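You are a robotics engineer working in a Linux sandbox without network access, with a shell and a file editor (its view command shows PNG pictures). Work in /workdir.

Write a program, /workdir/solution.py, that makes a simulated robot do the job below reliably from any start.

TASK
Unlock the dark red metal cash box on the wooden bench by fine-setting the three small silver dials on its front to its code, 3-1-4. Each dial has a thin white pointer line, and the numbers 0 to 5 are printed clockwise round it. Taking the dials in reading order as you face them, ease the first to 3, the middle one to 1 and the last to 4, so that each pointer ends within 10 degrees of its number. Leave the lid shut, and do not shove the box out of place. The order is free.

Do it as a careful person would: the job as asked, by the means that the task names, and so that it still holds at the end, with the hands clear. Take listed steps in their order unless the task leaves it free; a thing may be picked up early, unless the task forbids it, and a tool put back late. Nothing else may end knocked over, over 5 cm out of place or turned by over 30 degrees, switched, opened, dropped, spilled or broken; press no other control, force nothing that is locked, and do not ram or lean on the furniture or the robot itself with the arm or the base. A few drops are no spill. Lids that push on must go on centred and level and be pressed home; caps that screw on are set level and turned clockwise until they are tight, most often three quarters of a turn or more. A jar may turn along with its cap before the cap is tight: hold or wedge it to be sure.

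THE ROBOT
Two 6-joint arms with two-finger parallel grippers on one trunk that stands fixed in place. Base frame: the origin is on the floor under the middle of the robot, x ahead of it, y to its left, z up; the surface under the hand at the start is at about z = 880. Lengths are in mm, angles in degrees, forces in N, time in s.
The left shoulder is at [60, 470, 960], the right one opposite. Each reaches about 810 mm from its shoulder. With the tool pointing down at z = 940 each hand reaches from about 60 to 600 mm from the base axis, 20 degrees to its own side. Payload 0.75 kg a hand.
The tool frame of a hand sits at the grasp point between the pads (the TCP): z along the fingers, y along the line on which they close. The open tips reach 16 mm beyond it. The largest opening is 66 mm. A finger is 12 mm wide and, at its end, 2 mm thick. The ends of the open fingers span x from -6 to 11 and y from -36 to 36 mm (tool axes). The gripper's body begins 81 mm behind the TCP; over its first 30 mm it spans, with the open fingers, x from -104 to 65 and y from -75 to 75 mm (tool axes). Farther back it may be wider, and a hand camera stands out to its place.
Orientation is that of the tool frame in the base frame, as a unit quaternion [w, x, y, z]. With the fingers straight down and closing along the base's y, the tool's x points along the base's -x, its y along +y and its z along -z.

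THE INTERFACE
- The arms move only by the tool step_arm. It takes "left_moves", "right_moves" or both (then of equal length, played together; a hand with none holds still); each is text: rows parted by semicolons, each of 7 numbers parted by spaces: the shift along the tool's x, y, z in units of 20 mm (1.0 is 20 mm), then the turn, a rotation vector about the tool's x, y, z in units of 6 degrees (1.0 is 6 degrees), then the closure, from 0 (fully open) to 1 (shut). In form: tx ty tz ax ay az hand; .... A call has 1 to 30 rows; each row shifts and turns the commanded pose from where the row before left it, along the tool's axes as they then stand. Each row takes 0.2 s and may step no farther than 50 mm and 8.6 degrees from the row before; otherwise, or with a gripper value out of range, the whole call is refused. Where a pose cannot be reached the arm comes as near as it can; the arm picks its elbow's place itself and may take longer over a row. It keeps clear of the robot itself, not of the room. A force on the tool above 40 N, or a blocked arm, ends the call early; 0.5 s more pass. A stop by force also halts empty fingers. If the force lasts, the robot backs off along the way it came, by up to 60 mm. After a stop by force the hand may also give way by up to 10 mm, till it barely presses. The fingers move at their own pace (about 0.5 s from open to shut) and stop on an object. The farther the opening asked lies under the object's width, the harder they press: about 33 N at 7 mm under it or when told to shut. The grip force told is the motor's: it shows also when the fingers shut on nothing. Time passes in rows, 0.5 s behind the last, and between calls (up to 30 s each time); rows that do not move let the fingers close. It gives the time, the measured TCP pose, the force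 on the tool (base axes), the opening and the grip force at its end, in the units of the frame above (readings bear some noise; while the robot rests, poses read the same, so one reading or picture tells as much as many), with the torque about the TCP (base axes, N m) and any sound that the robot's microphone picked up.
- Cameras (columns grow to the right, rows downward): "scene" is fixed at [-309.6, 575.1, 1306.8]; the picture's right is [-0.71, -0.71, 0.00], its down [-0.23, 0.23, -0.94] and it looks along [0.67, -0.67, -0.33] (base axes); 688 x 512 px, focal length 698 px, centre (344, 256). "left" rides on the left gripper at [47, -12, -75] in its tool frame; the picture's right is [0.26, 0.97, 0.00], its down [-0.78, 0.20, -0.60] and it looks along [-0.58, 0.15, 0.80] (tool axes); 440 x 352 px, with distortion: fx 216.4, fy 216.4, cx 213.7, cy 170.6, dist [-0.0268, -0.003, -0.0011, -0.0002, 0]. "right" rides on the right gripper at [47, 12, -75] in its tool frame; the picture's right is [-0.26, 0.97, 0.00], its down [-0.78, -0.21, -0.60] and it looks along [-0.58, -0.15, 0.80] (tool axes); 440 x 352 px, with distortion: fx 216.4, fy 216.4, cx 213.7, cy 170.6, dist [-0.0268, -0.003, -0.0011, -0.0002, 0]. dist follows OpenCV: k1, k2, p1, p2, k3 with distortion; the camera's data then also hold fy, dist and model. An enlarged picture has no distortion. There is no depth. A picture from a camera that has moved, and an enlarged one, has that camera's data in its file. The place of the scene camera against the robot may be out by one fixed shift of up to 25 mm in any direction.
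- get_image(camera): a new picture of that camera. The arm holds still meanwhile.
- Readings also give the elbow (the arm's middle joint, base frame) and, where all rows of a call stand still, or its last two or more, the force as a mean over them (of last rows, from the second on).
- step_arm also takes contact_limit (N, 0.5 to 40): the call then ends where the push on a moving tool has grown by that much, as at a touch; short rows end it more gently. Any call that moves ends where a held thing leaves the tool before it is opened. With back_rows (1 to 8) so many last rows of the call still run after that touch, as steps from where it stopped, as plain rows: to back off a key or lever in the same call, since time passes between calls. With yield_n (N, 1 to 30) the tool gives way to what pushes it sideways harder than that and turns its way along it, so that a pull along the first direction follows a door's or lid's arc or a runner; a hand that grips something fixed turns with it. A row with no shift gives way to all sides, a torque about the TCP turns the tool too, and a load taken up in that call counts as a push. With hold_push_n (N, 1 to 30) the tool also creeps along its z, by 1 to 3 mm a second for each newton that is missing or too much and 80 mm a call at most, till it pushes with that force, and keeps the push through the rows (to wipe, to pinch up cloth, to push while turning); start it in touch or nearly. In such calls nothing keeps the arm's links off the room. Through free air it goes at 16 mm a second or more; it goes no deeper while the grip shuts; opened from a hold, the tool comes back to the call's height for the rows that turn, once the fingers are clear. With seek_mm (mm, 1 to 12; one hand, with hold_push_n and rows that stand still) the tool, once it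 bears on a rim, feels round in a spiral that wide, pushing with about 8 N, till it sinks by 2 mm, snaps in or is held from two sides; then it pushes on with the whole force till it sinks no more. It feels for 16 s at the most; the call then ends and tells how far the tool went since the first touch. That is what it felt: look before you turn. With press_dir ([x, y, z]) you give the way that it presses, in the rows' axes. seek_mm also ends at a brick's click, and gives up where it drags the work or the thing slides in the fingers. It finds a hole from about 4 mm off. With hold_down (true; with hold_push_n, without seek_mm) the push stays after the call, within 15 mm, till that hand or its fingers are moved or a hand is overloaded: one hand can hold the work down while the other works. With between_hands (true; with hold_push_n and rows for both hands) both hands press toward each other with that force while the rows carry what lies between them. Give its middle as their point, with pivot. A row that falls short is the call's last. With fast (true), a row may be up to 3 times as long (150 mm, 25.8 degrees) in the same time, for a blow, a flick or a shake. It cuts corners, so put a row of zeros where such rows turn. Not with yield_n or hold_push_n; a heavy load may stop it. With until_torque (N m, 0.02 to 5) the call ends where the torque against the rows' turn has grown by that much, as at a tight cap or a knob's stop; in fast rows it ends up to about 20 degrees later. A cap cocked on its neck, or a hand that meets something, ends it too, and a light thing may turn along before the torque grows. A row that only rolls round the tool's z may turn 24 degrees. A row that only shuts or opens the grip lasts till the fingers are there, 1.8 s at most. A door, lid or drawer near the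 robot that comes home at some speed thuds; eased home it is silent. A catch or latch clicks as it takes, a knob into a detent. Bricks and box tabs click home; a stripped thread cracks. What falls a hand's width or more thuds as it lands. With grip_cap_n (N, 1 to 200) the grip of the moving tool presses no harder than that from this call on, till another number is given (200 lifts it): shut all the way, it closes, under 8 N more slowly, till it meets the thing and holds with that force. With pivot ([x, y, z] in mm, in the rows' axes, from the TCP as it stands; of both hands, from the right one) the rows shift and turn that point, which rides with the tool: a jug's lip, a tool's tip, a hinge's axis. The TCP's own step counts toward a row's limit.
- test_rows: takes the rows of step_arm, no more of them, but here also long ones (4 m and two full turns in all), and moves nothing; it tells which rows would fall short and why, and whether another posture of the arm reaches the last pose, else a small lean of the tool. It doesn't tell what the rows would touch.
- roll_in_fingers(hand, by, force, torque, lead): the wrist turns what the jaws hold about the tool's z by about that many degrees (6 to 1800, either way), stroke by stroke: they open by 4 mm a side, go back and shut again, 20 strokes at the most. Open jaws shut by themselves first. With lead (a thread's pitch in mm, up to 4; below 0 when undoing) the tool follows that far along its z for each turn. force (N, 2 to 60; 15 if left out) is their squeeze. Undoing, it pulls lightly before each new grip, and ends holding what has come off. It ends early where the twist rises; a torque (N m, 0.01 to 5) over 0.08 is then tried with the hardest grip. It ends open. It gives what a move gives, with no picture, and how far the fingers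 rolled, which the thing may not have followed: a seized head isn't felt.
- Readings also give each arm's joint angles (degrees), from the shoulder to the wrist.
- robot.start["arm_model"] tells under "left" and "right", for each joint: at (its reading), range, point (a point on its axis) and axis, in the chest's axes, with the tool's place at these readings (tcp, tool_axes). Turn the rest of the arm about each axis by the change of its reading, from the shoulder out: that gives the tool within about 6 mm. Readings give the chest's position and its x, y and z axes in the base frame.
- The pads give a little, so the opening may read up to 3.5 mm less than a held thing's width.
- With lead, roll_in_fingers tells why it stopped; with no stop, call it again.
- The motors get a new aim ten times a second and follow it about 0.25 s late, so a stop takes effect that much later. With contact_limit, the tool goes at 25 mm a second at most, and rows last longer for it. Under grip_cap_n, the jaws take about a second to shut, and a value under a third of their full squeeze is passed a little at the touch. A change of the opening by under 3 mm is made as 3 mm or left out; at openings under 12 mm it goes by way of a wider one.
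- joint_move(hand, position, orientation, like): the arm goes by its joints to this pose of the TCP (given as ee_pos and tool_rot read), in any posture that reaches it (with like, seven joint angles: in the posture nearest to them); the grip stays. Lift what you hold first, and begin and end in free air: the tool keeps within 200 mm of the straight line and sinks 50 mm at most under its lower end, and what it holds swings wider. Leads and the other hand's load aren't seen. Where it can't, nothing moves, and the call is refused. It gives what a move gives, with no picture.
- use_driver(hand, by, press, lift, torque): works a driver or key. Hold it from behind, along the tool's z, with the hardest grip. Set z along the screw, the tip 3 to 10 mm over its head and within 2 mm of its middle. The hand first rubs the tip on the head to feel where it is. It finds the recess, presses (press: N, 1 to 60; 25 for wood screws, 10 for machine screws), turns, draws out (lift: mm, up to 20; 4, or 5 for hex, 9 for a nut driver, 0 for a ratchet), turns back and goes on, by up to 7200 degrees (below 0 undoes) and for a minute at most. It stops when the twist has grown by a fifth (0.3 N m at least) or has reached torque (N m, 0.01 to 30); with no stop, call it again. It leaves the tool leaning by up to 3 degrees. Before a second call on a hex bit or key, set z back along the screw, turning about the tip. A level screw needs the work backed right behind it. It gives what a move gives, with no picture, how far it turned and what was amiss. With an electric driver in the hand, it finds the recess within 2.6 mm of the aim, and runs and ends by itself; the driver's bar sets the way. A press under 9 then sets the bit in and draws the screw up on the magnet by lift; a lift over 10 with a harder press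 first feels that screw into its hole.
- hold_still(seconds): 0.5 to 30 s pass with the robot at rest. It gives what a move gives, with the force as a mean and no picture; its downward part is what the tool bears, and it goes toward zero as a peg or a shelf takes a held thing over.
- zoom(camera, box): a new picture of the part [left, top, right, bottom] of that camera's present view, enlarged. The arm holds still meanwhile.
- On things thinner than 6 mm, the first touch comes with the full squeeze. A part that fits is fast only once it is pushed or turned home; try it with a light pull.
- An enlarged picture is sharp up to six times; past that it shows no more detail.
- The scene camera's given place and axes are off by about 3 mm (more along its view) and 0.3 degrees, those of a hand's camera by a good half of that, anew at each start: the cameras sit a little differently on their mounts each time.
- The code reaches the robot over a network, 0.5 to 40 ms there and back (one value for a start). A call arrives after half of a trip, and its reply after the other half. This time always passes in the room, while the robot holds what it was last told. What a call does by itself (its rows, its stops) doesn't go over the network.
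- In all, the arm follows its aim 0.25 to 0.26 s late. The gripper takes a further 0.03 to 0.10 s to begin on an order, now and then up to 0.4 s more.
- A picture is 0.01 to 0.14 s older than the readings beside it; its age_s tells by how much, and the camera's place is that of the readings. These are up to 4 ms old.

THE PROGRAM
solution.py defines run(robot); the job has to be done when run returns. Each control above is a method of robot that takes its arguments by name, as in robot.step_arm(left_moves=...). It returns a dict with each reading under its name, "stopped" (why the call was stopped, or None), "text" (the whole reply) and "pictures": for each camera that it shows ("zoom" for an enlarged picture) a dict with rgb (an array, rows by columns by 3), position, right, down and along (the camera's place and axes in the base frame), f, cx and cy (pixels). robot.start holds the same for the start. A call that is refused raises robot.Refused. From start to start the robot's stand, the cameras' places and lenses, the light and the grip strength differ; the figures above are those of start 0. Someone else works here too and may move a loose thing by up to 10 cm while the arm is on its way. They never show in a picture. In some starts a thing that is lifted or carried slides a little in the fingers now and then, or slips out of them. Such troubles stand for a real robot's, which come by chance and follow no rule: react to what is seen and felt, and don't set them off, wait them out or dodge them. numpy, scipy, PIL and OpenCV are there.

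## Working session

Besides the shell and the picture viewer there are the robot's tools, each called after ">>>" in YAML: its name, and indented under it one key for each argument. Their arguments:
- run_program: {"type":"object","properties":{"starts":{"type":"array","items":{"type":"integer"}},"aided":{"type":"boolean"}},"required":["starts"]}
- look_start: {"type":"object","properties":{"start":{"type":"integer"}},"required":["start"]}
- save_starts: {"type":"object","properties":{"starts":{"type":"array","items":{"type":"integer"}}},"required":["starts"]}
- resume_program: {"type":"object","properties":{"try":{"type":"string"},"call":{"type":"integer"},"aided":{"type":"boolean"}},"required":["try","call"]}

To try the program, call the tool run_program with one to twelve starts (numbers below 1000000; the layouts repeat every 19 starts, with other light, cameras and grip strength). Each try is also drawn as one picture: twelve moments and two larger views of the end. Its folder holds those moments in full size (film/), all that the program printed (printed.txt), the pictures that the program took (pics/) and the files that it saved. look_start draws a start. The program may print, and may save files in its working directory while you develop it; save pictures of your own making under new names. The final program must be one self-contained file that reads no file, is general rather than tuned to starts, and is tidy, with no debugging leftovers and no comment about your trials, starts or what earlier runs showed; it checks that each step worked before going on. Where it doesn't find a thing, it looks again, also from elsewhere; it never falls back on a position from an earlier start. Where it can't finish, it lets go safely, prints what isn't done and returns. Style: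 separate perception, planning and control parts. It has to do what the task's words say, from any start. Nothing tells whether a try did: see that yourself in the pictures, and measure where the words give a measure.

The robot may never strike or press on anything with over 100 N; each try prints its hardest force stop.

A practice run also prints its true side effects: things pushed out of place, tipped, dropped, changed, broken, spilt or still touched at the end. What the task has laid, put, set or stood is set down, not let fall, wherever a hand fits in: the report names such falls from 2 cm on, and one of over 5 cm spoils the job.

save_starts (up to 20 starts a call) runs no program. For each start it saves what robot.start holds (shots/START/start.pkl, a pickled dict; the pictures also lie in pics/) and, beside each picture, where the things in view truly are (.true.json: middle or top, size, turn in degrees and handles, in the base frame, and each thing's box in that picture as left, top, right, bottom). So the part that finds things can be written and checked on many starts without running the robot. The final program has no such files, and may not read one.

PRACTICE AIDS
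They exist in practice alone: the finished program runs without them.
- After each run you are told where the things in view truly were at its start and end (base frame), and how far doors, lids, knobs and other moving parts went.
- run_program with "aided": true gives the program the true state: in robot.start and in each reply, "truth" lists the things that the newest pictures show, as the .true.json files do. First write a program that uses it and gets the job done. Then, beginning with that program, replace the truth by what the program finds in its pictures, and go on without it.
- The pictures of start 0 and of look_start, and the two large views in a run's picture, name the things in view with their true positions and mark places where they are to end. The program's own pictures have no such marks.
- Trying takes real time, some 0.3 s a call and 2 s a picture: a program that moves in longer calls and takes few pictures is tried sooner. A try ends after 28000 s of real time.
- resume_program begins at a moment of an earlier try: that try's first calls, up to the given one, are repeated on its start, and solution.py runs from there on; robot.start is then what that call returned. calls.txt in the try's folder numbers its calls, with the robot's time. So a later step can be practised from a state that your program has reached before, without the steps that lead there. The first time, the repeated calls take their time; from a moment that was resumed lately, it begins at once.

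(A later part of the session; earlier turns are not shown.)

>>> run_program:
  starts: [0,3,7,8,15,16]
  aided: true

```text
start 0: the program ran to its end; ended at 25 s after 25 calls; force stops 0; side effects: none; picture: runs/004_start0/film.png
truly, at the start (base frame, mm): craft fair cash box left wheel middle [319.0, 122.0, 920.0], turned to 100.0 degrees (shut 0.0, open 250.0); craft fair cash box middle wheel middle [319.0, 50.0, 920.0], turned to 150.0 degrees (shut 0.0, open 250.0); craft fair cash box right wheel middle [319.0, -22.0, 920.0], turned to 150.0 degrees (shut 0.0, open 250.0); cash box lid middle [409.0, 50.0, 972.0], turned to -0.0 degrees (shut 0.0, open 100.0); craft fair cash box middle [410.0, 50.0, 922.0], turned -90.0 degrees; paper rosette middle [545.0, 290.0, 881.0], turned -90.0 degrees; paper rosette middle [545.0, 205.0, 881.0], turned -90.0 degrees; pin back middle [530.0, 405.0, 886.0], turned -90.0 degrees; bookplate middle [540.0, -95.0, 880.0], turned -93.0 degrees; paper rosette middle [545.0, 120.0, 881.0], turned -90.0 degrees; pin back middle [560.0, 460.0, 886.0], turned -90.0 degrees; badge parts tray middle [545.0, 490.0, 887.0], turned -90.0 degrees; badge front middle [530.0, 521.0, 886.0], turned -90.0 degrees; stuffed envelope middle [530.0, -260.0, 881.0], turned -88.0 degrees; eyelet press ram middle [725.0, 210.0, 967.0], slid to -0.5 (shut 0.0, open 35.0); eyelet press lever middle [716.0, 210.0, 1200.0], turned to -0.0 degrees (shut 0.0, open 58.0)
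truly, at the end (base frame, mm): craft fair cash box left wheel middle [319.0, 122.0, 920.0], turned to 100.0 degrees (shut 0.0, open 250.0); craft fair cash box middle wheel middle [319.0, 50.0, 920.0], turned to 150.0 degrees (shut 0.0, open 250.0); craft fair cash box right wheel middle [319.0, -22.0, 920.0], turned to 150.0 degrees (shut 0.0, open 250.0); cash box lid middle [409.0, 50.0, 972.0], turned to -0.0 degrees (shut 0.0, open 100.0); craft fair cash box middle [410.0, 50.0, 922.0], turned -90.0 degrees; paper rosette middle [545.0, 290.0, 881.0], turned -90.0 degrees; badge parts tray middle [545.0, 490.0, 887.0], turned -90.0 degrees; paper rosette middle [545.0, 205.0, 881.0], turned -90.0 degrees; bookplate middle [540.0, -95.0, 880.0], turned -93.0 degrees; paper rosette middle [545.0, 120.0, 881.0], turned -90.0 degrees; stuffed envelope middle [530.0, -260.0, 881.0], turned -88.0 degrees
truly, parts that move: craft fair cash box left wheel turns from 0 (shut) to 250 (open) degrees: 100 at the start, 100 to 100 on the way, 100 at the end; craft fair cash box middle wheel turns from 0 (shut) to 250 (open) degrees: 150 at the start, 150 to 150 on the way, 150 at the end; craft fair cash box right wheel turns from 0 (shut) to 250 (open) degrees: 150 at the start, 150 to 150 on the way, 150 at the end; cash box lid turns from 0 (shut) to 100 (open) degrees: -0 at the start, -0 to -0 on the way, -0 at the end; eyelet press ram slides from 0 (shut) to 35 (open) mm: -0.5 at the start, -0.5 to -0.5 on the way, -0.5 at the end; eyelet press lever turns from 0 (shut) to 58 (open) degrees: -0 at the start, -0 to -0 on the way, -0 at the end
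right cmd [ 280. -350. 1100.] err [ 1.6  0.7 -2.3] [ 0.34 -0.11 -0.11] 3.0 None [11.6, 6.5, 7.2] [28.4, -19.9, 0.0, 103.2, 0.2, 96.5, 28.5]
left cmd [ 209.  150. 1090.] err [ 0.9  0.9 -6.8] [ 0.87 -0.17 -0.31] 5.7 None [-0.6, 5.3, -9.3] [75.9, -5.3, 0.0, 94.0, -19.8, 87.1, 75.7]
left cmd [ 189.   50. 1045.] err [-0.6  2.6 -1.7] [ 0.41 -0.31 -0.06] 7.4 None [2.2, 14.1, -5.5] [93.5, 13.2, 0.0, 89.8, -50.5, 84.5, 101.8]
-43.10789710266404 is not a number from 0 to 352
left cmd [229.  50. 990.] err [-1.1 -0.2  5. ] [-0.21 -0.67 -0.1 ] 8.6 None [-1.6, -2.7, 6.2] [88.2, 16.2, 0.0, 95.3, -53.1, 75.1, 106.0]
left cmd [279. 122. 945.] err [ 0.1 -1.6 -7. ] [ 1.38 -0.54 -0.05] 9.9 None [1.3, -15.1, -1.9] [77.8, 10.2, 0.0, 113.6, -54.1, 59.8, 107.3]
left cmd [279.  50. 945.] err [1.6 3.6 0.9] [ 0.19 -0.9  -0.17] 11.1 None [-1.2, 14.3, -0.9] [79.5, 19.6, 0.0, 97.7, -51.6, 64.1, 103.6]
left cmd [ 209.  150. 1090.] err [-1.1 -1.7 -9.2] [ 1.36 -0.87 -0.46] 13.3 None [-1.7, 0.9, -9.5] [76.7, -4.7, 0.0, 94.1, -20.5, 87.0, 76.4]
left cmd [ 280.  350. 1100.] err [-0.8 -1.9 -2.7] [ 0.11 -0.23 -0.34] 15.7 None [-1.0, -0.3, -7.1] [29.2, -20.1, 0.0, 103.5, -0.1, 96.5, 28.7]
right cmd [ 209.  -50. 1090.] err [-3.2 -2.8  2.9] [ 0.21 -0.51  0.15] 18.8 None [-3.2, -18.8, -10.7] [79.6, 13.1, 0.0, 69.0, -20.1, 93.5, 77.4]
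right cmd [ 189.   50. 1045.] err [-2.2 -0.9  2.6] [ 0.21 -0.16  0.35] 20.5 None [3.1, -26.3, -7.2] [93.0, 34.4, 0.0, 55.3, -50.1, 92.2, 91.5]
-41.72443397070103 is not a number from 0 to 352
right cmd [229.  50. 990.] err [-2.5  1.   9.7] [ 1.02 -0.41 -0.03] 21.7 None [-1.0, 3.6, 6.9] [88.6, 35.3, 0.0, 63.0, -50.8, 83.0, 96.3]
right cmd [279. -22. 945.] err [ -1.1   2.6 -10.7] [-1.15 -0.54 -0.23] 23.1 None [2.9, 20.7, -3.0] [80.5, 26.8, 0.0, 88.2, -49.9, 67.3, 101.7]
right cmd [ 209.  -50. 1090.] err [  0.1   2.3 -14.3] [-1.64 -0.39  0.06] 25.0 None [-0.5, -0.7, -8.3] [79.5, 15.3, 0.0, 69.2, -20.4, 93.1, 77.5]

start 3: the program ran to its end; ended at 25 s after 25 calls; force stops 0; side effects: none; picture: runs/004_start3/film.png
truly, at the start (base frame, mm): craft fair cash box left wheel middle [319.0, 122.0, 920.0], turned to 100.0 degrees (shut 0.0, open 250.0); craft fair cash box middle wheel middle [319.0, 50.0, 920.0], turned to 150.0 degrees (shut 0.0, open 250.0); craft fair cash box right wheel middle [319.0, -22.0, 920.0], turned to 150.0 degrees (shut 0.0, open 250.0); cash box lid middle [409.0, 50.0, 972.0], turned to -0.0 degrees (shut 0.0, open 100.0); craft fair cash box middle [410.0, 50.0, 922.0], turned -90.0 degrees; pin back middle [530.0, 405.0, 886.0], turned -90.0 degrees; paper rosette middle [545.0, 290.0, 881.0], turned -90.0 degrees; bookplate middle [540.0, -95.0, 880.0], turned -93.0 degrees; pin back middle [560.0, 460.0, 886.0], turned -90.0 degrees; badge parts tray middle [545.0, 490.0, 887.0], turned -90.0 degrees; badge front middle [530.0, 521.0, 886.0], turned -90.0 degrees; stuffed envelope middle [530.0, -260.0, 881.0], turned -88.0 degrees; sealing wax bead middle [623.0, -194.0, 888.0], turned -90.0 degrees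; badge front middle [560.0, 577.0, 886.0], turned -90.0 degrees; sealing wax bead middle [623.0, -220.0, 888.0], turned -90.0 degrees; eyelet press lever middle [716.0, 210.0, 1200.0], turned to -0.0 degrees (shut 0.0, open 58.0)
truly, at the end (base frame, mm): craft fair cash box left wheel middle [319.0, 122.0, 920.0], turned to 100.0 degrees (shut 0.0, open 250.0); craft fair cash box middle wheel middle [319.0, 50.0, 920.0], turned to 150.0 degrees (shut 0.0, open 250.0); craft fair cash box right wheel middle [319.0, -22.0, 920.0], turned to 150.0 degrees (shut 0.0, open 250.0); cash box lid middle [409.0, 50.0, 972.0], turned to -0.0 degrees (shut 0.0, open 100.0); craft fair cash box middle [410.0, 50.0, 922.0], turned -90.0 degrees; pin back middle [530.0, 405.0, 886.0], turned -90.0 degrees; pin back middle [560.0, 460.0, 886.0], turned -90.0 degrees; badge parts tray middle [545.0, 490.0, 887.0], turned -90.0 degrees; badge front middle [530.0, 521.0, 886.0], turned -90.0 degrees; bookplate middle [540.0, -95.0, 880.0], turned -93.0 degrees; badge front middle [560.0, 577.0, 886.0], turned -90.0 degrees; stuffed envelope middle [530.0, -260.0, 881.0], turned -88.0 degrees
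truly, parts that move: craft fair cash box left wheel turns from 0 (shut) to 250 (open) degrees: 100 at the start, 100 to 100 on the way, 100 at the end; craft fair cash box middle wheel turns from 0 (shut) to 250 (open) degrees: 150 at the start, 150 to 150 on the way, 150 at the end; craft fair cash box right wheel turns from 0 (shut) to 250 (open) degrees: 150 at the start, 150 to 150 on the way, 150 at the end; cash box lid turns from 0 (shut) to 100 (open) degrees: -0 at the start, -0 to -0 on the way, -0 at the end; eyelet press lever turns from 0 (shut) to 58 (open) degrees: -0 at the start, -0 to -0 on the way, -0 at the end; eyelet press ram slides from 0 (shut) to 35 (open) mm: -0.5 at the start, -0.5 to -0.5 on the way, -0.5 at the end; badge press ram slides from 0 (shut) to 35 (open) mm: -0.5 at the start, -0.5 to -0.5 on the way, -0.5 at the end
right cmd [ 280. -350. 1100.] err [ 2.1  0.8 -2.3] [ 0.34  0.34 -0.11] 2.8 None [10.7, 6.1, 5.4] [28.2, -19.6, 0.0, 102.9, 0.4, 96.9, 28.3]
left cmd [ 209.  150. 1090.] err [0.7 1.6 0. ] [ 0.25 -0.28 -0.07] 5.5 None [-2.7, 13.6, -9.5] [75.8, -5.7, 0.0, 93.2, -19.6, 87.7, 75.6]
left cmd [ 189.   50. 1045.] err [-0.3  2.7 -3. ] [ 0.67 -0.31  0.19] 7.2 None [1.9, 16.7, -4.8] [93.4, 13.5, 0.0, 89.7, -50.4, 84.7, 101.9]
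-42.823791473324505 is not a number from 0 to 352
left cmd [229.  50. 990.] err [ 0.1 -1.1  4.3] [-0.15 -0.57  0.06] 8.4 None [-0.6, -3.3, 5.8] [88.0, 16.4, 0.0, 95.0, -53.0, 75.0, 105.8]
left cmd [279. 122. 945.] err [-0.3 -1.1 -7.5] [ 1.46 -0.18  0.36] 9.7 None [2.5, -16.0, -3.0] [77.7, 10.3, 0.0, 113.5, -53.6, 60.0, 107.3]
left cmd [279.  50. 945.] err [0.8 4.5 1.7] [ 0.23 -0.54  0.34] 10.9 None [-2.4, 16.8, -0.6] [79.5, 19.6, 0.0, 97.4, -51.0, 64.6, 103.4]
left cmd [ 209.  150. 1090.] err [  1.1  -2.7 -11.5] [ 1.9  -0.62 -0.25] 13.1 None [-0.3, -1.0, -9.3] [76.4, -4.0, 0.0, 93.7, -20.4, 87.3, 76.1]
left cmd [ 280.  350. 1100.] err [-0.5 -2.8 -1.9] [ 0.34  0.   -0.11] 15.4 None [0.6, -1.6, -4.1] [29.4, -19.9, 0.0, 103.0, -0.2, 97.0, 29.2]
right cmd [ 209.  -50. 1090.] err [-1.8 -5.   5.6] [ 0.25 -0.17 -0.07] 18.5 None [-1.8, -16.3, -9.5] [79.3, 12.8, 0.0, 68.7, -19.8, 94.0, 77.2]
right cmd [ 189.   50. 1045.] err [-0.6 -0.7  1.3] [-0.05 -0.31  0.1 ] 20.3 None [2.9, -24.4, -6.0] [92.8, 34.7, 0.0, 55.0, -50.2, 92.3, 91.4]
-42.92763174723311 is not a number from 0 to 352
right cmd [229.  50. 990.] err [-2.3  0.9  7.4] [ 0.51 -0.31 -0.01] 21.5 None [-1.9, 2.3, 5.5] [88.6, 35.6, 0.0, 62.8, -50.7, 83.2, 96.0]
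right cmd [279. -22. 945.] err [ -1.1  -0.4 -11.1] [-1.73 -0.28  0.28] 22.8 None [3.3, 18.1, -3.4] [80.4, 26.3, 0.0, 88.9, -49.7, 67.0, 100.8]
right cmd [ 209.  -50. 1090.] err [ -1.    2.6 -12.4] [-1.57 -0.39  0.31] 24.9 None [-1.0, 0.5, -7.1] [79.6, 15.2, 0.0, 68.9, -20.3, 93.3, 77.3]

start 7: the program ran to its end; ended at 24 s after 25 calls; force stops 0; side effects: none; picture: runs/004_start7/film.png
truly, at the start (base frame, mm): craft fair cash box left wheel middle [369.0, 72.0, 920.0], turned to 100.0 degrees (shut 0.0, open 250.0); craft fair cash box middle wheel middle [369.0, 0.0, 920.0], turned to 150.0 degrees (shut 0.0, open 250.0); craft fair cash box right wheel middle [369.0, -72.0, 920.0], turned to 150.0 degrees (shut 0.0, open 250.0); cash box lid middle [459.0, 0.0, 972.0], turned to -0.0 degrees (shut 0.0, open 100.0); craft fair cash box middle [460.0, 0.0, 922.0], turned -90.0 degrees; bookplate middle [590.0, -145.0, 880.0], turned -93.0 degrees; paper rosette middle [595.0, 155.0, 881.0], turned -90.0 degrees; paper rosette middle [595.0, 70.0, 881.0], turned -90.0 degrees; paper rosette middle [595.0, 240.0, 881.0], turned -90.0 degrees; stuffed envelope middle [580.0, -310.0, 881.0], turned -88.0 degrees; pin back middle [580.0, 355.0, 886.0], turned -90.0 degrees; sealing wax bead middle [673.0, -244.0, 888.0], turned -90.0 degrees; sealing wax bead middle [673.0, -270.0, 888.0], turned -90.0 degrees; sealing wax bead middle [697.0, -244.0, 888.0], turned -90.0 degrees; sealing wax bead middle [673.0, -296.0, 888.0], turned -90.0 degrees; wax bead dish middle [685.0, -270.0, 885.0], turned -90.0 degrees
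truly, at the end (base frame, mm): craft fair cash box left wheel middle [369.0, 72.0, 920.0], turned to 100.0 degrees (shut 0.0, open 250.0); craft fair cash box middle wheel middle [369.0, 0.0, 920.0], turned to 150.0 degrees (shut 0.0, open 250.0); craft fair cash box right wheel middle [369.0, -72.0, 920.0], turned to 150.0 degrees (shut 0.0, open 250.0); cash box lid middle [459.0, 0.0, 972.0], turned to -0.0 degrees (shut 0.0, open 100.0); craft fair cash box middle [460.0, 0.0, 922.0], turned -90.0 degrees; pin back middle [580.0, 355.0, 886.0], turned -90.0 degrees; badge front middle [580.0, 471.0, 886.0], turned -90.0 degrees; bookplate middle [590.0, -145.0, 880.0], turned -93.0 degrees; badge parts tray middle [595.0, 440.0, 887.0], turned -90.0 degrees; pin back middle [610.0, 410.0, 886.0], turned -90.0 degrees; paper rosette middle [595.0, 240.0, 881.0], turned -90.0 degrees; paper rosette middle [595.0, 70.0, 881.0], turned -90.0 degrees; paper rosette middle [595.0, 155.0, 881.0], turned -90.0 degrees; badge front middle [610.0, 527.0, 886.0], turned -90.0 degrees; stuffed envelope middle [580.0, -310.0, 881.0], turned -88.0 degrees
truly, parts that move: craft fair cash box left wheel turns from 0 (shut) to 250 (open) degrees: 100 at the start, 100 to 100 on the way, 100 at the end; craft fair cash box middle wheel turns from 0 (shut) to 250 (open) degrees: 150 at the start, 150 to 150 on the way, 150 at the end; craft fair cash box right wheel turns from 0 (shut) to 250 (open) degrees: 150 at the start, 150 to 150 on the way, 150 at the end; cash box lid turns from 0 (shut) to 100 (open) degrees: -0 at the start, -0 to -0 on the way, -0 at the end; seal press ram slides from 0 (shut) to 35 (open) mm: -0.5 at the start, -0.5 to -0.5 on the way, -0.5 at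 the end
right cmd [ 280. -350. 1100.] err [ 2.3  0.4 -3.6] [ 0.34  0.34 -0.11] 2.8 None [9.4, 5.8, 6.2] [28.1, -19.6, 0.0, 103.2, 0.4, 96.6, 28.2]
left cmd [ 259.  100. 1090.] err [  0.8  -2.4 -10.5] [ 1.3   0.66 -0.12] 4.3 None [1.8, -0.9, -7.8] [70.4, 7.9, 0.0, 78.5, -18.5, 88.2, 69.8]
left cmd [ 239.    0. 1045.] err [0.3 2.9 4.2] [ 0.05 -0.16 -0.1 ] 6.2 None [-0.2, 15.2, -3.6] [86.8, 22.5, 0.0, 74.6, -50.5, 82.9, 93.3]
-48.13824802864947 is not a number from 0 to 352
left cmd [279.   0. 990.] err [-2.1 -0.6  8.3] [-0.51 -0.41  0.01] 7.4 None [-0.2, -1.0, 4.4] [82.3, 25.8, 0.0, 79.4, -52.4, 74.2, 97.5]
left cmd [329.  72. 945.] err [-0.9 -2.5 -9.5] [ 1.19 -0.03  0.12] 8.8 None [3.8, -15.9, -2.9] [72.6, 20.3, 0.0, 98.3, -52.2, 59.3, 99.5]
left cmd [329.   0. 945.] err [1.1 2.5 3.5] [-0.26 -0.43  0.02] 10.0 None [-2.4, 15.7, -0.5] [74.7, 30.1, 0.0, 79.6, -49.0, 65.4, 94.3]
left cmd [ 259.  100. 1090.] err [ -2.7  -4.5 -13.1] [ 1.53 -0.15 -0.08] 12.2 None [0.3, -1.7, -6.7] [71.4, 8.0, 0.0, 79.0, -19.5, 87.9, 70.9]
left cmd [ 280.  350. 1100.] err [ 2.7 -3.2 -1.8] [-0.23  0.23  0.11] 15.0 None [4.9, -4.0, 0.2] [28.7, -19.4, 0.0, 102.6, 0.3, 96.9, 28.9]
right cmd [ 259. -100. 1090.] err [ 0.5 -1.9  2.7] [ 0.27 -0.17 -0.19] 17.7 None [-4.1, -14.4, -9.2] [70.4, 6.1, 0.0, 78.5, -18.8, 88.3, 70.0]
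right cmd [ 239.    0. 1045.] err [-1.  -2.1  0.2] [-0.15  0.2   0.06] 19.4 None [0.1, -18.6, -5.4] [86.9, 22.8, 0.0, 74.7, -50.2, 82.8, 93.5]
-40.49105396542066 is not a number from 0 to 352
right cmd [279.   0. 990.] err [-3.5  1.8  7.6] [ 0.57 -0.16  0.14] 20.7 None [-1.0, 3.7, 5.9] [82.4, 26.0, 0.0, 79.1, -52.0, 74.3, 97.4]
right cmd [329. -72. 945.] err [-1.9  2.5 -7.8] [-1.15  0.08 -0.23] 22.1 None [4.3, 16.0, -2.8] [72.6, 20.1, 0.0, 98.3, -52.0, 59.5, 99.2]
right cmd [ 259. -100. 1090.] err [ -1.2   1.9 -11.4] [-1.17 -0.15  0.03] 24.1 None [-1.5, -2.5, -6.8] [71.0, 7.4, 0.0, 79.4, -19.3, 87.7, 70.6]

start 8: the program ran to its end; ended at 24 s after 25 calls; force stops 0; side effects: none; picture: runs/004_start8/film.png
truly, at the start (base frame, mm): craft fair cash box left wheel middle [369.0, 122.0, 920.0], turned to 100.0 degrees (shut 0.0, open 250.0); craft fair cash box middle wheel middle [369.0, 50.0, 920.0], turned to 150.0 degrees (shut 0.0, open 250.0); craft fair cash box right wheel middle [369.0, -22.0, 920.0], turned to 150.0 degrees (shut 0.0, open 250.0); cash box lid middle [459.0, 50.0, 972.0], turned to -0.0 degrees (shut 0.0, open 100.0); craft fair cash box middle [460.0, 50.0, 922.0], turned -90.0 degrees; bookplate middle [590.0, -95.0, 880.0], turned -93.0 degrees; stuffed envelope middle [580.0, -260.0, 881.0], turned -88.0 degrees; sealing wax bead middle [673.0, -194.0, 888.0], turned -90.0 degrees; paper rosette middle [595.0, 205.0, 881.0], turned -90.0 degrees; sealing wax bead middle [673.0, -220.0, 888.0], turned -90.0 degrees; sealing wax bead middle [697.0, -194.0, 888.0], turned -90.0 degrees; wax bead dish middle [685.0, -220.0, 885.0], turned -90.0 degrees; sealing wax bead middle [673.0, -246.0, 888.0],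 turned -90.0 degrees; paper rosette middle [595.0, 290.0, 881.0], turned -90.0 degrees; sealing wax bead middle [697.0, -220.0, 888.0], turned -90.0 degrees; sealing wax bead middle [697.0, -246.0, 888.0], turned -90.0 degrees
truly, at the end (base frame, mm): craft fair cash box left wheel middle [369.0, 122.0, 920.0], turned to 100.0 degrees (shut 0.0, open 250.0); craft fair cash box middle wheel middle [369.0, 50.0, 920.0], turned to 150.0 degrees (shut 0.0, open 250.0); craft fair cash box right wheel middle [369.0, -22.0, 920.0], turned to 150.0 degrees (shut 0.0, open 250.0); cash box lid middle [459.0, 50.0, 972.0], turned to -0.0 degrees (shut 0.0, open 100.0); craft fair cash box middle [460.0, 50.0, 922.0], turned -90.0 degrees; bookplate middle [590.0, -95.0, 880.0], turned -93.0 degrees; badge parts tray middle [595.0, 490.0, 887.0], turned -90.0 degrees; stuffed envelope middle [580.0, -260.0, 881.0], turned -88.0 degrees
truly, parts that move: craft fair cash box left wheel turns from 0 (shut) to 250 (open) degrees: 100 at the start, 100 to 100 on the way, 100 at the end; craft fair cash box middle wheel turns from 0 (shut) to 250 (open) degrees: 150 at the start, 150 to 150 on the way, 150 at the end; craft fair cash box right wheel turns from 0 (shut) to 250 (open) degrees: 150 at the start, 150 to 150 on the way, 150 at the end; cash box lid turns from 0 (shut) to 100 (open) degrees: -0 at the start, -0 to -0 on the way, -0 at the end; seal press ram slides from 0 (shut) to 35 (open) mm: -0.5 at the start, -0.5 to -0.5 on the way, -0.5 at the end
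right cmd [ 280. -350. 1100.] err [ 2.9  2.1 -1. ] [0.46 0.23 0.  ] 3.2 None [10.0, 8.3, 5.7] [28.3, -19.5, 0.0, 102.6, 0.6, 96.8, 28.3]
left cmd [ 259.  150. 1090.] err [ 1.4 -2.3 -5.6] [ 1.06  0.53 -0.05] 4.7 None [6.4, -15.2, 6.4] [67.7, -1.4, 0.0, 89.3, -18.4, 85.7, 67.8]
left cmd [ 239.   50. 1045.] err [0.  2.8 1. ] [-0.25  0.1   0.26] 6.5 None [-0.4, 15.7, -4.4] [86.4, 13.0, 0.0, 89.4, -51.0, 79.4, 97.6]
-43.28168257750794 is not a number from 0 to 352
left cmd [279.  50. 990.] err [-1.6 -1.1  6.7] [-0.66 -0.16  0.33] 7.7 None [-1.6, -2.1, 6.2] [81.3, 17.0, 0.0, 93.5, -53.6, 70.5, 101.6]
left cmd [329. 122. 945.] err [-0.3 -1.6 -7.7] [1.06 0.18 0.44] 9.1 None [3.9, -15.3, -3.3] [70.1, 12.4, 0.0, 110.0, -54.3, 55.3, 101.6]
left cmd [329.  50. 945.] err [0.6 2.8 1.7] [-0.15 -0.28  0.06] 10.3 None [-3.8, 15.5, -0.2] [73.0, 21.6, 0.0, 94.0, -51.2, 60.6, 98.1]
left cmd [ 259.  150. 1090.] err [  0.1  -2.6 -11.1] [ 1.28 -0.04 -0.01] 12.5 None [0.1, -1.4, -8.0] [68.2, -1.5, 0.0, 90.5, -19.0, 84.7, 68.6]
left cmd [ 280.  350. 1100.] err [ 2.4 -2.8 -2.6] [-0.34 -0.11 -0.11] 14.9 None [9.9, -7.1, 5.4] [28.8, -19.6, 0.0, 103.0, 0.2, 96.4, 28.6]
right cmd [ 259.  -50. 1090.] err [-1.7 -4.2  4.8] [ 0.25 -0.51 -0.07] 18.0 None [-4.6, -16.2, -9.4] [72.9, 15.6, 0.0, 65.1, -19.5, 92.7, 70.9]
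right cmd [ 239.   50. 1045.] err [-0.5 -3.4  3.6] [-0.05 -0.05  0.1 ] 19.8 None [-0.3, -21.2, -4.2] [87.2, 34.0, 0.0, 55.8, -50.1, 88.0, 87.8]
-46.343971030242415 is not a number from 0 to 352
right cmd [279.  50. 990.] err [-1.7 -0.7  9.3] [ 0.57 -0.41  0.14] 21.0 None [-0.9, 1.7, 5.7] [83.0, 35.9, 0.0, 62.0, -51.1, 79.1, 92.0]
right cmd [329. -22. 945.] err [ -1.8   0.8 -11.5] [-1.53 -0.18  0.11] 22.4 None [4.5, 19.8, -3.9] [74.5, 28.3, 0.0, 85.5, -50.0, 63.6, 96.0]
right cmd [ 259.  -50. 1090.] err [ -0.9   3.3 -13.7] [-1.55 -0.39  0.19] 24.4 None [1.1, 3.2, -6.9] [73.3, 18.0, 0.0, 65.0, -19.9, 92.2, 71.2]

start 15: the program ran to its end; ended at 24 s after 25 calls; force stops 0; side effects: none; picture: runs/004_start15/film.png
truly, at the start (base frame, mm): craft fair cash box left wheel middle [319.0, 122.0, 920.0], turned to 100.0 degrees (shut 0.0, open 250.0); craft fair cash box middle wheel middle [319.0, 50.0, 920.0], turned to 150.0 degrees (shut 0.0, open 250.0); craft fair cash box right wheel middle [319.0, -22.0, 920.0], turned to 150.0 degrees (shut 0.0, open 250.0); cash box lid middle [409.0, 50.0, 972.0], turned to -0.0 degrees (shut 0.0, open 100.0); craft fair cash box middle [410.0, 50.0, 922.0], turned -90.0 degrees; receipt book middle [410.0, 110.0, 890.0], turned -90.0 degrees; bookplate middle [540.0, -95.0, 880.0], turned -93.0 degrees; bookplate middle [540.0, 10.0, 880.0], turned -86.0 degrees; stuffed envelope middle [530.0, -260.0, 881.0], turned -88.0 degrees; sealing wax bead middle [623.0, -194.0, 888.0], turned -90.0 degrees; sealing wax bead middle [623.0, -220.0, 888.0], turned -90.0 degrees; sealing wax bead middle [647.0, -194.0, 888.0], turned -90.0 degrees; wax bead dish middle [635.0, -220.0, 885.0], turned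 -90.0 degrees; paper rosette middle [545.0, 205.0, 881.0], turned -90.0 degrees; sealing wax bead middle [623.0, -246.0, 888.0], turned -90.0 degrees; sealing wax bead middle [647.0, -220.0, 888.0], turned -90.0 degrees
truly, at the end (base frame, mm): craft fair cash box left wheel middle [319.0, 122.0, 920.0], turned to 100.0 degrees (shut 0.0, open 250.0); craft fair cash box middle wheel middle [319.0, 50.0, 920.0], turned to 150.0 degrees (shut 0.0, open 250.0); craft fair cash box right wheel middle [319.0, -22.0, 920.0], turned to 150.0 degrees (shut 0.0, open 250.0); cash box lid middle [409.0, 50.0, 972.0], turned to -0.0 degrees (shut 0.0, open 100.0); craft fair cash box middle [410.0, 50.0, 922.0], turned -90.0 degrees; receipt book middle [410.0, 110.0, 890.0], turned -90.0 degrees; pin back middle [530.0, 405.0, 886.0], turned -90.0 degrees; pin back middle [560.0, 460.0, 886.0], turned -90.0 degrees; badge parts tray middle [545.0, 490.0, 887.0], turned -90.0 degrees; badge front middle [530.0, 521.0, 886.0], turned -90.0 degrees; bookplate middle [540.0, -95.0, 880.0], turned -93.0 degrees; badge front middle [560.0, 577.0, 886.0], turned -90.0 degrees; stuffed envelope middle [530.0, -260.0, 881.0], turned -88.0 degrees
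truly, parts that move: craft fair cash box left wheel turns from 0 (shut) to 250 (open) degrees: 100 at the start, 100 to 100 on the way, 100 at the end; craft fair cash box middle wheel turns from 0 (shut) to 250 (open) degrees: 150 at the start, 150 to 150 on the way, 150 at the end; craft fair cash box right wheel turns from 0 (shut) to 250 (open) degrees: 150 at the start, 150 to 150 on the way, 150 at the end; cash box lid turns from 0 (shut) to 100 (open) degrees: -0 at the start, -0 to -0 on the way, -0 at the end
right cmd [ 280. -350. 1100.] err [ 1.1  2.  -0.3] [0.34 0.23 0.  ] 3.1 None [9.4, 7.0, 6.5] [28.6, -19.7, 0.0, 102.6, 0.4, 97.1, 28.6]
left cmd [ 209.  150. 1090.] err [ 0.3 -2.2 -5.5] [1.04 0.42 0.07] 4.7 None [4.7, -14.4, 7.4] [75.8, -4.4, 0.0, 92.7, -19.2, 87.8, 75.7]
left cmd [ 189.   50. 1045.] err [0.  2.5 0.4] [ 0.2   0.1  -0.16] 6.4 None [1.3, 15.7, -4.8] [93.2, 12.9, 0.0, 89.6, -50.1, 84.4, 101.3]
-44.086762540639654 is not a number from 0 to 352
left cmd [229.  50. 990.] err [-1.6 -0.4  5.2] [-0.36 -0.16 -0.04] 7.5 None [-0.5, -2.3, 5.7] [88.1, 16.1, 0.0, 95.1, -52.6, 74.9, 105.7]
left cmd [279. 122. 945.] err [-0.1 -1.7 -7.1] [ 1.15 -0.18  0.23] 8.8 None [2.6, -15.4, -2.9] [77.7, 10.2, 0.0, 113.4, -53.6, 59.8, 107.3]
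left cmd [279.  50. 945.] err [1.5 3.5 0.4] [-0.28 -0.39  0.38] 10.0 None [-0.8, 15.0, 0.0] [79.4, 19.6, 0.0, 97.5, -51.1, 64.0, 103.8]
left cmd [ 209.  150. 1090.] err [ -0.7  -2.8 -10.4] [ 1.45 -0.51 -0.33] 12.1 None [0.0, -1.1, -8.4] [76.5, -4.3, 0.0, 93.8, -20.2, 87.1, 76.3]
left cmd [ 280.  350. 1100.] err [ 1.4 -1.9 -3.8] [-0.23  0.23  0.23] 14.4 None [4.7, -3.0, -2.0] [28.6, -19.7, 0.0, 103.2, 0.3, 96.6, 28.8]
right cmd [ 209.  -50. 1090.] err [-2.3 -3.1  3.1] [ 0.   -0.28  0.  ] 17.6 None [-3.0, -17.5, -10.1] [79.5, 13.3, 0.0, 68.6, -20.0, 94.0, 77.3]
right cmd [ 189.   50. 1045.] err [-0.1 -1.5  2.6] [-0.41 -0.16  0.06] 19.3 None [2.6, -23.9, -7.4] [92.7, 34.7, 0.0, 54.8, -50.1, 92.6, 91.0]
-45.35344288291361 is not a number from 0 to 352
right cmd [229.  50. 990.] err [-2.6  1.2  9.2] [ 0.46 -0.41  0.09] 20.4 None [-0.4, 3.9, 6.3] [88.6, 35.6, 0.0, 62.5, -50.8, 83.4, 95.7]
right cmd [279. -22. 945.] err [-1.6  1.8 -7.5] [-1.43 -0.54  0.15] 21.8 None [3.6, 19.4, -2.5] [80.6, 26.3, 0.0, 88.3, -49.8, 67.4, 100.9]
right cmd [ 209.  -50. 1090.] err [ -2.4   3.  -12.3] [-1.79 -0.73  0.27] 23.7 None [-0.8, -0.9, -8.6] [79.9, 15.3, 0.0, 68.7, -20.6, 93.5, 77.5]

start 16: the program ran to its end; ended at 23 s after 25 calls; force stops 0; side effects: none; picture: runs/004_start16/film.png
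truly, at the start (base frame, mm): craft fair cash box left wheel middle [369.0, 72.0, 920.0], turned to 100.0 degrees (shut 0.0, open 250.0); craft fair cash box middle wheel middle [369.0, 0.0, 920.0], turned to 150.0 degrees (shut 0.0, open 250.0); craft fair cash box right wheel middle [369.0, -72.0, 920.0], turned to 150.0 degrees (shut 0.0, open 250.0); cash box lid middle [459.0, 0.0, 972.0], turned to -0.0 degrees (shut 0.0, open 100.0); craft fair cash box middle [460.0, 0.0, 922.0], turned -90.0 degrees; bookplate middle [590.0, -145.0, 880.0], turned -93.0 degrees; paper rosette middle [595.0, 155.0, 881.0], turned -90.0 degrees; paper rosette middle [595.0, 240.0, 881.0], turned -90.0 degrees; stuffed envelope middle [580.0, -310.0, 881.0], turned -88.0 degrees; pin back middle [580.0, 355.0, 886.0], turned -90.0 degrees; sealing wax bead middle [673.0, -244.0, 888.0], turned -90.0 degrees; sealing wax bead middle [673.0, -270.0, 888.0], turned -90.0 degrees; sealing wax bead middle [697.0, -244.0, 888.0], turned -90.0 degrees; sealing wax bead middle [673.0, -296.0, 888.0], turned -90.0 degrees; wax bead dish middle [685.0, -270.0, 885.0], turned -90.0 degrees; sealing wax bead middle [697.0, -270.0, 888.0], turned -90.0 degrees
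truly, at the end (base frame, mm): craft fair cash box left wheel middle [369.0, 72.0, 920.0], turned to 100.0 degrees (shut 0.0, open 250.0); craft fair cash box middle wheel middle [369.0, 0.0, 920.0], turned to 150.0 degrees (shut 0.0, open 250.0); craft fair cash box right wheel middle [369.0, -72.0, 920.0], turned to 150.0 degrees (shut 0.0, open 250.0); cash box lid middle [459.0, 0.0, 972.0], turned to -0.0 degrees (shut 0.0, open 100.0); craft fair cash box middle [460.0, 0.0, 922.0], turned -90.0 degrees; pin back middle [580.0, 355.0, 886.0], turned -90.0 degrees; badge front middle [580.0, 471.0, 886.0], turned -90.0 degrees; badge parts tray middle [595.0, 440.0, 887.0], turned -90.0 degrees; bookplate middle [590.0, -145.0, 880.0], turned -93.0 degrees; pin back middle [610.0, 410.0, 886.0], turned -90.0 degrees; badge front middle [610.0, 527.0, 886.0], turned -90.0 degrees; stuffed envelope middle [580.0, -310.0, 881.0], turned -88.0 degrees
truly, parts that move: craft fair cash box left wheel turns from 0 (shut) to 250 (open) degrees: 100 at the start, 100 to 100 on the way, 100 at the end; craft fair cash box middle wheel turns from 0 (shut) to 250 (open) degrees: 150 at the start, 150 to 150 on the way, 150 at the end; craft fair cash box right wheel turns from 0 (shut) to 250 (open) degrees: 150 at the start, 150 to 150 on the way, 150 at the end; cash box lid turns from 0 (shut) to 100 (open) degrees: -0 at the start, -0 to -0 on the way, -0 at the end
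right cmd [ 280. -350. 1100.] err [-0.6  0.3 -0.9] [0.46 0.   0.  ] 2.9 None [10.8, 7.0, 4.4] [28.5, -20.3, 0.0, 103.2, 0.3, 96.9, 28.5]
left cmd [ 259.  100. 1090.] err [ 0.3 -5.2 -7.7] [ 0.83  0.42 -0.09] 4.4 None [6.9, -17.8, 5.1] [70.7, 8.1, 0.0, 77.7, -18.7, 88.3, 70.0]
left cmd [ 239.    0. 1045.] err [-0.4  3.1  3.5] [-0.06  0.31 -0.15] 6.1 None [-0.4, 19.0, -4.4] [86.8, 22.4, 0.0, 74.7, -50.1, 82.8, 93.3]
-44.68466786793749 is not a number from 0 to 352
left cmd [279.   0. 990.] err [-2.3  1.5  7.8] [-0.56 -0.16  0.12] 7.2 None [0.3, -2.0, 6.3] [82.3, 25.4, 0.0, 80.0, -52.3, 74.1, 97.7]
left cmd [329.  72. 945.] err [ -1.8  -1.9 -10.3] [1.55 0.08 0.15] 8.5 None [4.7, -16.4, -3.7] [72.6, 20.4, 0.0, 98.3, -52.1, 59.5, 99.4]
left cmd [329.   0. 945.] err [0.9 2.2 4.1] [-0.24 -0.39  0.27] 9.7 None [-3.4, 17.4, -1.1] [74.8, 30.1, 0.0, 79.3, -48.9, 65.8, 94.3]
left cmd [ 259.  100. 1090.] err [ -0.5  -4.  -12.4] [ 1.53  0.19 -0.08] 11.8 None [0.7, -2.2, -6.9] [71.0, 8.1, 0.0, 78.6, -19.2, 88.1, 70.4]
left cmd [ 280.  350. 1100.] err [ 2.1 -3.5 -2.3] [-0.46  0.   -0.  ] 14.5 None [10.6, -7.5, 5.6] [28.8, -19.6, 0.0, 102.9, 0.4, 96.4, 28.8]
right cmd [ 259. -100. 1090.] err [-2.2 -4.4  3.8] [ 0.32 -0.17  0.17] 17.3 None [-3.8, -15.1, -9.0] [70.7, 5.4, 0.0, 79.2, -18.9, 88.2, 70.0]
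right cmd [ 239.    0. 1045.] err [-2.5 -3.4  1.7] [-0.05 -0.05  0.1 ] 19.0 None [-0.1, -19.2, -4.7] [87.1, 22.5, 0.0, 75.1, -50.4, 82.9, 93.8]
-42.57188534489222 is not a number from 0 to 352
right cmd [279.   0. 990.] err [-3.1 -0.1  7.2] [ 0.51 -0.31 -0.01] 20.1 None [-0.9, 2.3, 5.8] [82.4, 25.7, 0.0, 79.7, -52.4, 74.2, 97.7]
right cmd [329. -72. 945.] err [-2.2  2.1 -9.6] [-1.38 -0.03  0.05] 21.4 None [4.6, 16.9, -3.9] [72.7, 20.2, 0.0, 98.6, -52.2, 59.2, 99.3]
right cmd [ 259. -100. 1090.] err [ -1.7   2.5 -10.5] [-1.45 -0.17  0.33] 23.4 None [-0.3, 0.8, -7.9] [71.2, 7.6, 0.0, 79.0, -19.5, 88.0, 70.3]
```

```bash
cd /workdir; python3 - <<'E'
import pickle, numpy as np
from PIL import Image
def pad(a,h,w):
    o=np.zeros((h,w,3),np.uint8); o[:a.shape[0],:a.shape[1]]=a[:h,:w]; return o
rows=[]
for s in (7,8,15):
    L=pickle.load(open(f'runs/004_start{s}/log.pkl','rb'))
    rows.append(np.hstack([L[0]['pic']['rgb'],L[5]['pic']['rgb'],L[2]['pic']['rgb'],pad(L[2]['zooms'][0]['rgb'],352,440)]))
Image.fromarray(np.vstack(rows)).save('pics/a.png')
E
```

```text
(no output)
```

View /workdir/pics/a.png

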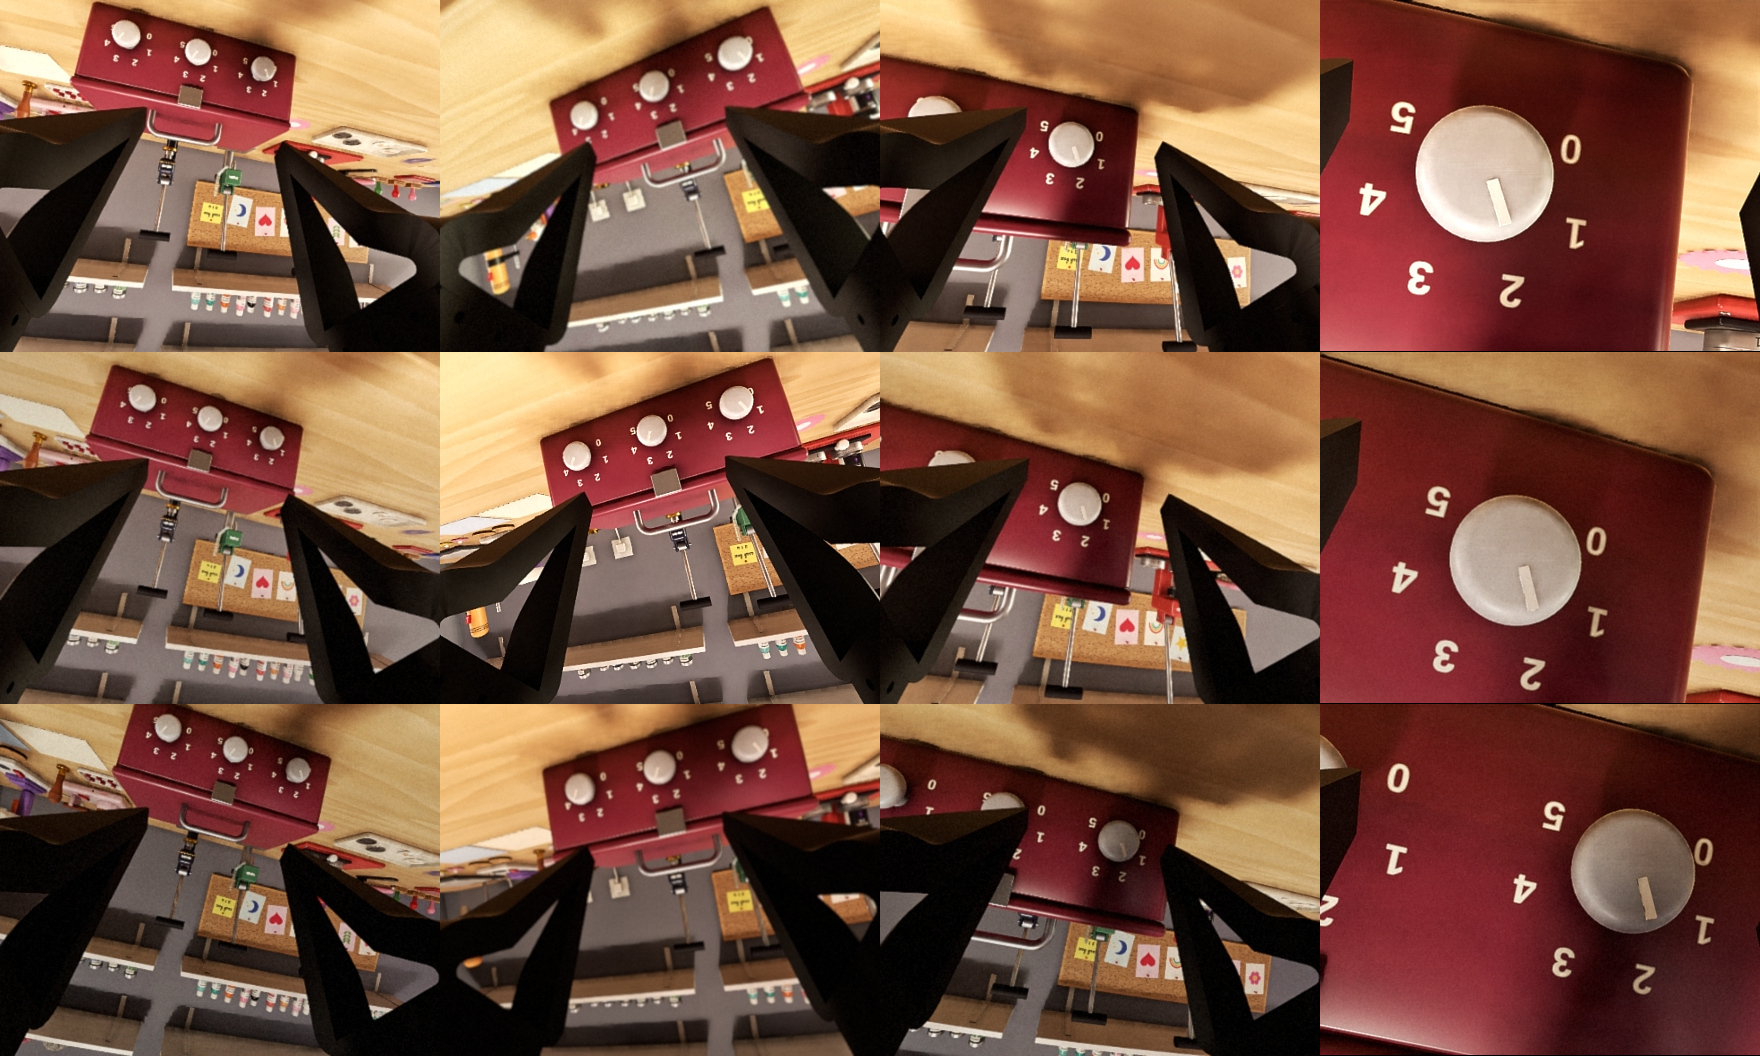

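```bash
cd /workdir; cat > per.py <<'E'
import itertools
import cv2
import numpy as np
from scipy import ndimage
from scipy.optimize import least_squares
from scipy.spatial.transform import Rotation

class View:
    def __init__(self, picture):
        self.origin = np.array(picture["position"], float)
        axes = np.column_stack([picture[k] for k in ("right", "down", "along")])
        self.axes = Rotation.from_matrix(axes).as_matrix()
        self.focal = np.array([picture["f"], picture.get("fy", picture["f"])], float)
        self.centre = np.array([picture["cx"], picture["cy"]], float) - 0.5
        self.rgb = np.ascontiguousarray(picture["rgb"])
        if np.any(picture.get("dist", 0)):
            lens = np.array([[self.focal[0], 0, self.centre[0]], [0, self.focal[1], self.centre[1]], [0, 0, 1]])
            self.rgb = cv2.undistort(self.rgb, lens, np.array(picture["dist"], float))
        self.size = np.array(self.rgb.shape[1::-1])
    def depth(self, points):
        return (np.asarray(points) - self.origin) @ self.axes[:, 2]
    def project(self, points):
        local = (np.asarray(points) - self.origin) @ self.axes
        return self.centre + self.focal * local[..., :2] / np.maximum(local[..., 2:], 1.0)
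    def ray(self, pixel):
        return self.axes @ np.append((np.asarray(pixel) - self.centre) / self.focal, 1.0)

def red_mask(rgb):
    r, g, b = cv2.GaussianBlur(rgb.astype(np.float32), (0, 0), 0.8).transpose(2, 0, 1)
    return (r > 1.75 * g + 6) & (r > 1.25 * b) & (b > 0.75 * g - 3)

def pale_blobs(view):
    rgb=view.rgb
    r, g, b = cv2.GaussianBlur(rgb.astype(np.float32), (0, 0), 0.7).transpose(2, 0, 1)
    red=red_mask(rgb)
    pale=(g>0.58*r)&(g>30)
    lab,n=ndimage.label(pale)
    out=[]
    for i,sl in enumerate(ndimage.find_objects(lab),1):
        h,w=sl[0].stop-sl[0].start,sl[1].stop-sl[1].start
        if max(h,w)>260 or max(h,w)<3: continue
        if sl[0].start==0 or sl[1].start==0 or sl[0].stop==rgb.shape[0] or sl[1].stop==rgb.shape[1]: continue
        s=tuple(slice(max(a.start-6,0),a.stop+6) for a in sl)
        m=lab[s]==i
        f=ndimage.binary_fill_holes(m)
        ring=ndimage.binary_dilation(f,iterations=4)&~ndimage.binary_dilation(f,iterations=2)
        share=red[s][ring].mean()
        if share<0.5: continue
        yy,xx=np.nonzero(f)
        dist=cv2.distanceTransform(f.astype(np.uint8),cv2.DIST_L2,5)
        out.append(dict(c=np.array([xx.mean()+s[1].start,yy.mean()+s[0].start]),area=f.sum(),share=share,rin=dist.max(),pts=np.c_[xx+s[1].start,yy+s[0].start]))
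    return out
E
cat > t1.py <<'E'
import pickle
from per import *
from PIL import Image
def pad(a,h=352,w=440):
    o=np.zeros((h,w,3),np.uint8); o[:a.shape[0],:a.shape[1]]=a[:h,:w]; return o
rows=[]
for s in (0,3,16):
    L=pickle.load(open(f'runs/004_start{s}/log.pkl','rb'))
    row=[]
    for P in (L[0]['pic'],L[5]['pic'],L[3]['zooms'][0],L[6]['zooms'][0]):
        v=View(P); im=v.rgb.copy()
        im[~red_mask(v.rgb)]//=2
        for b in pale_blobs(v):
            im[b['pts'][:,1],b['pts'][:,0]]=(0,255,0)
        row.append(pad(im))
    rows.append(np.hstack(row))
Image.fromarray(np.vstack(rows)).save('pics/a.png')
E
python3 t1.py
```

```text
(no output)
```

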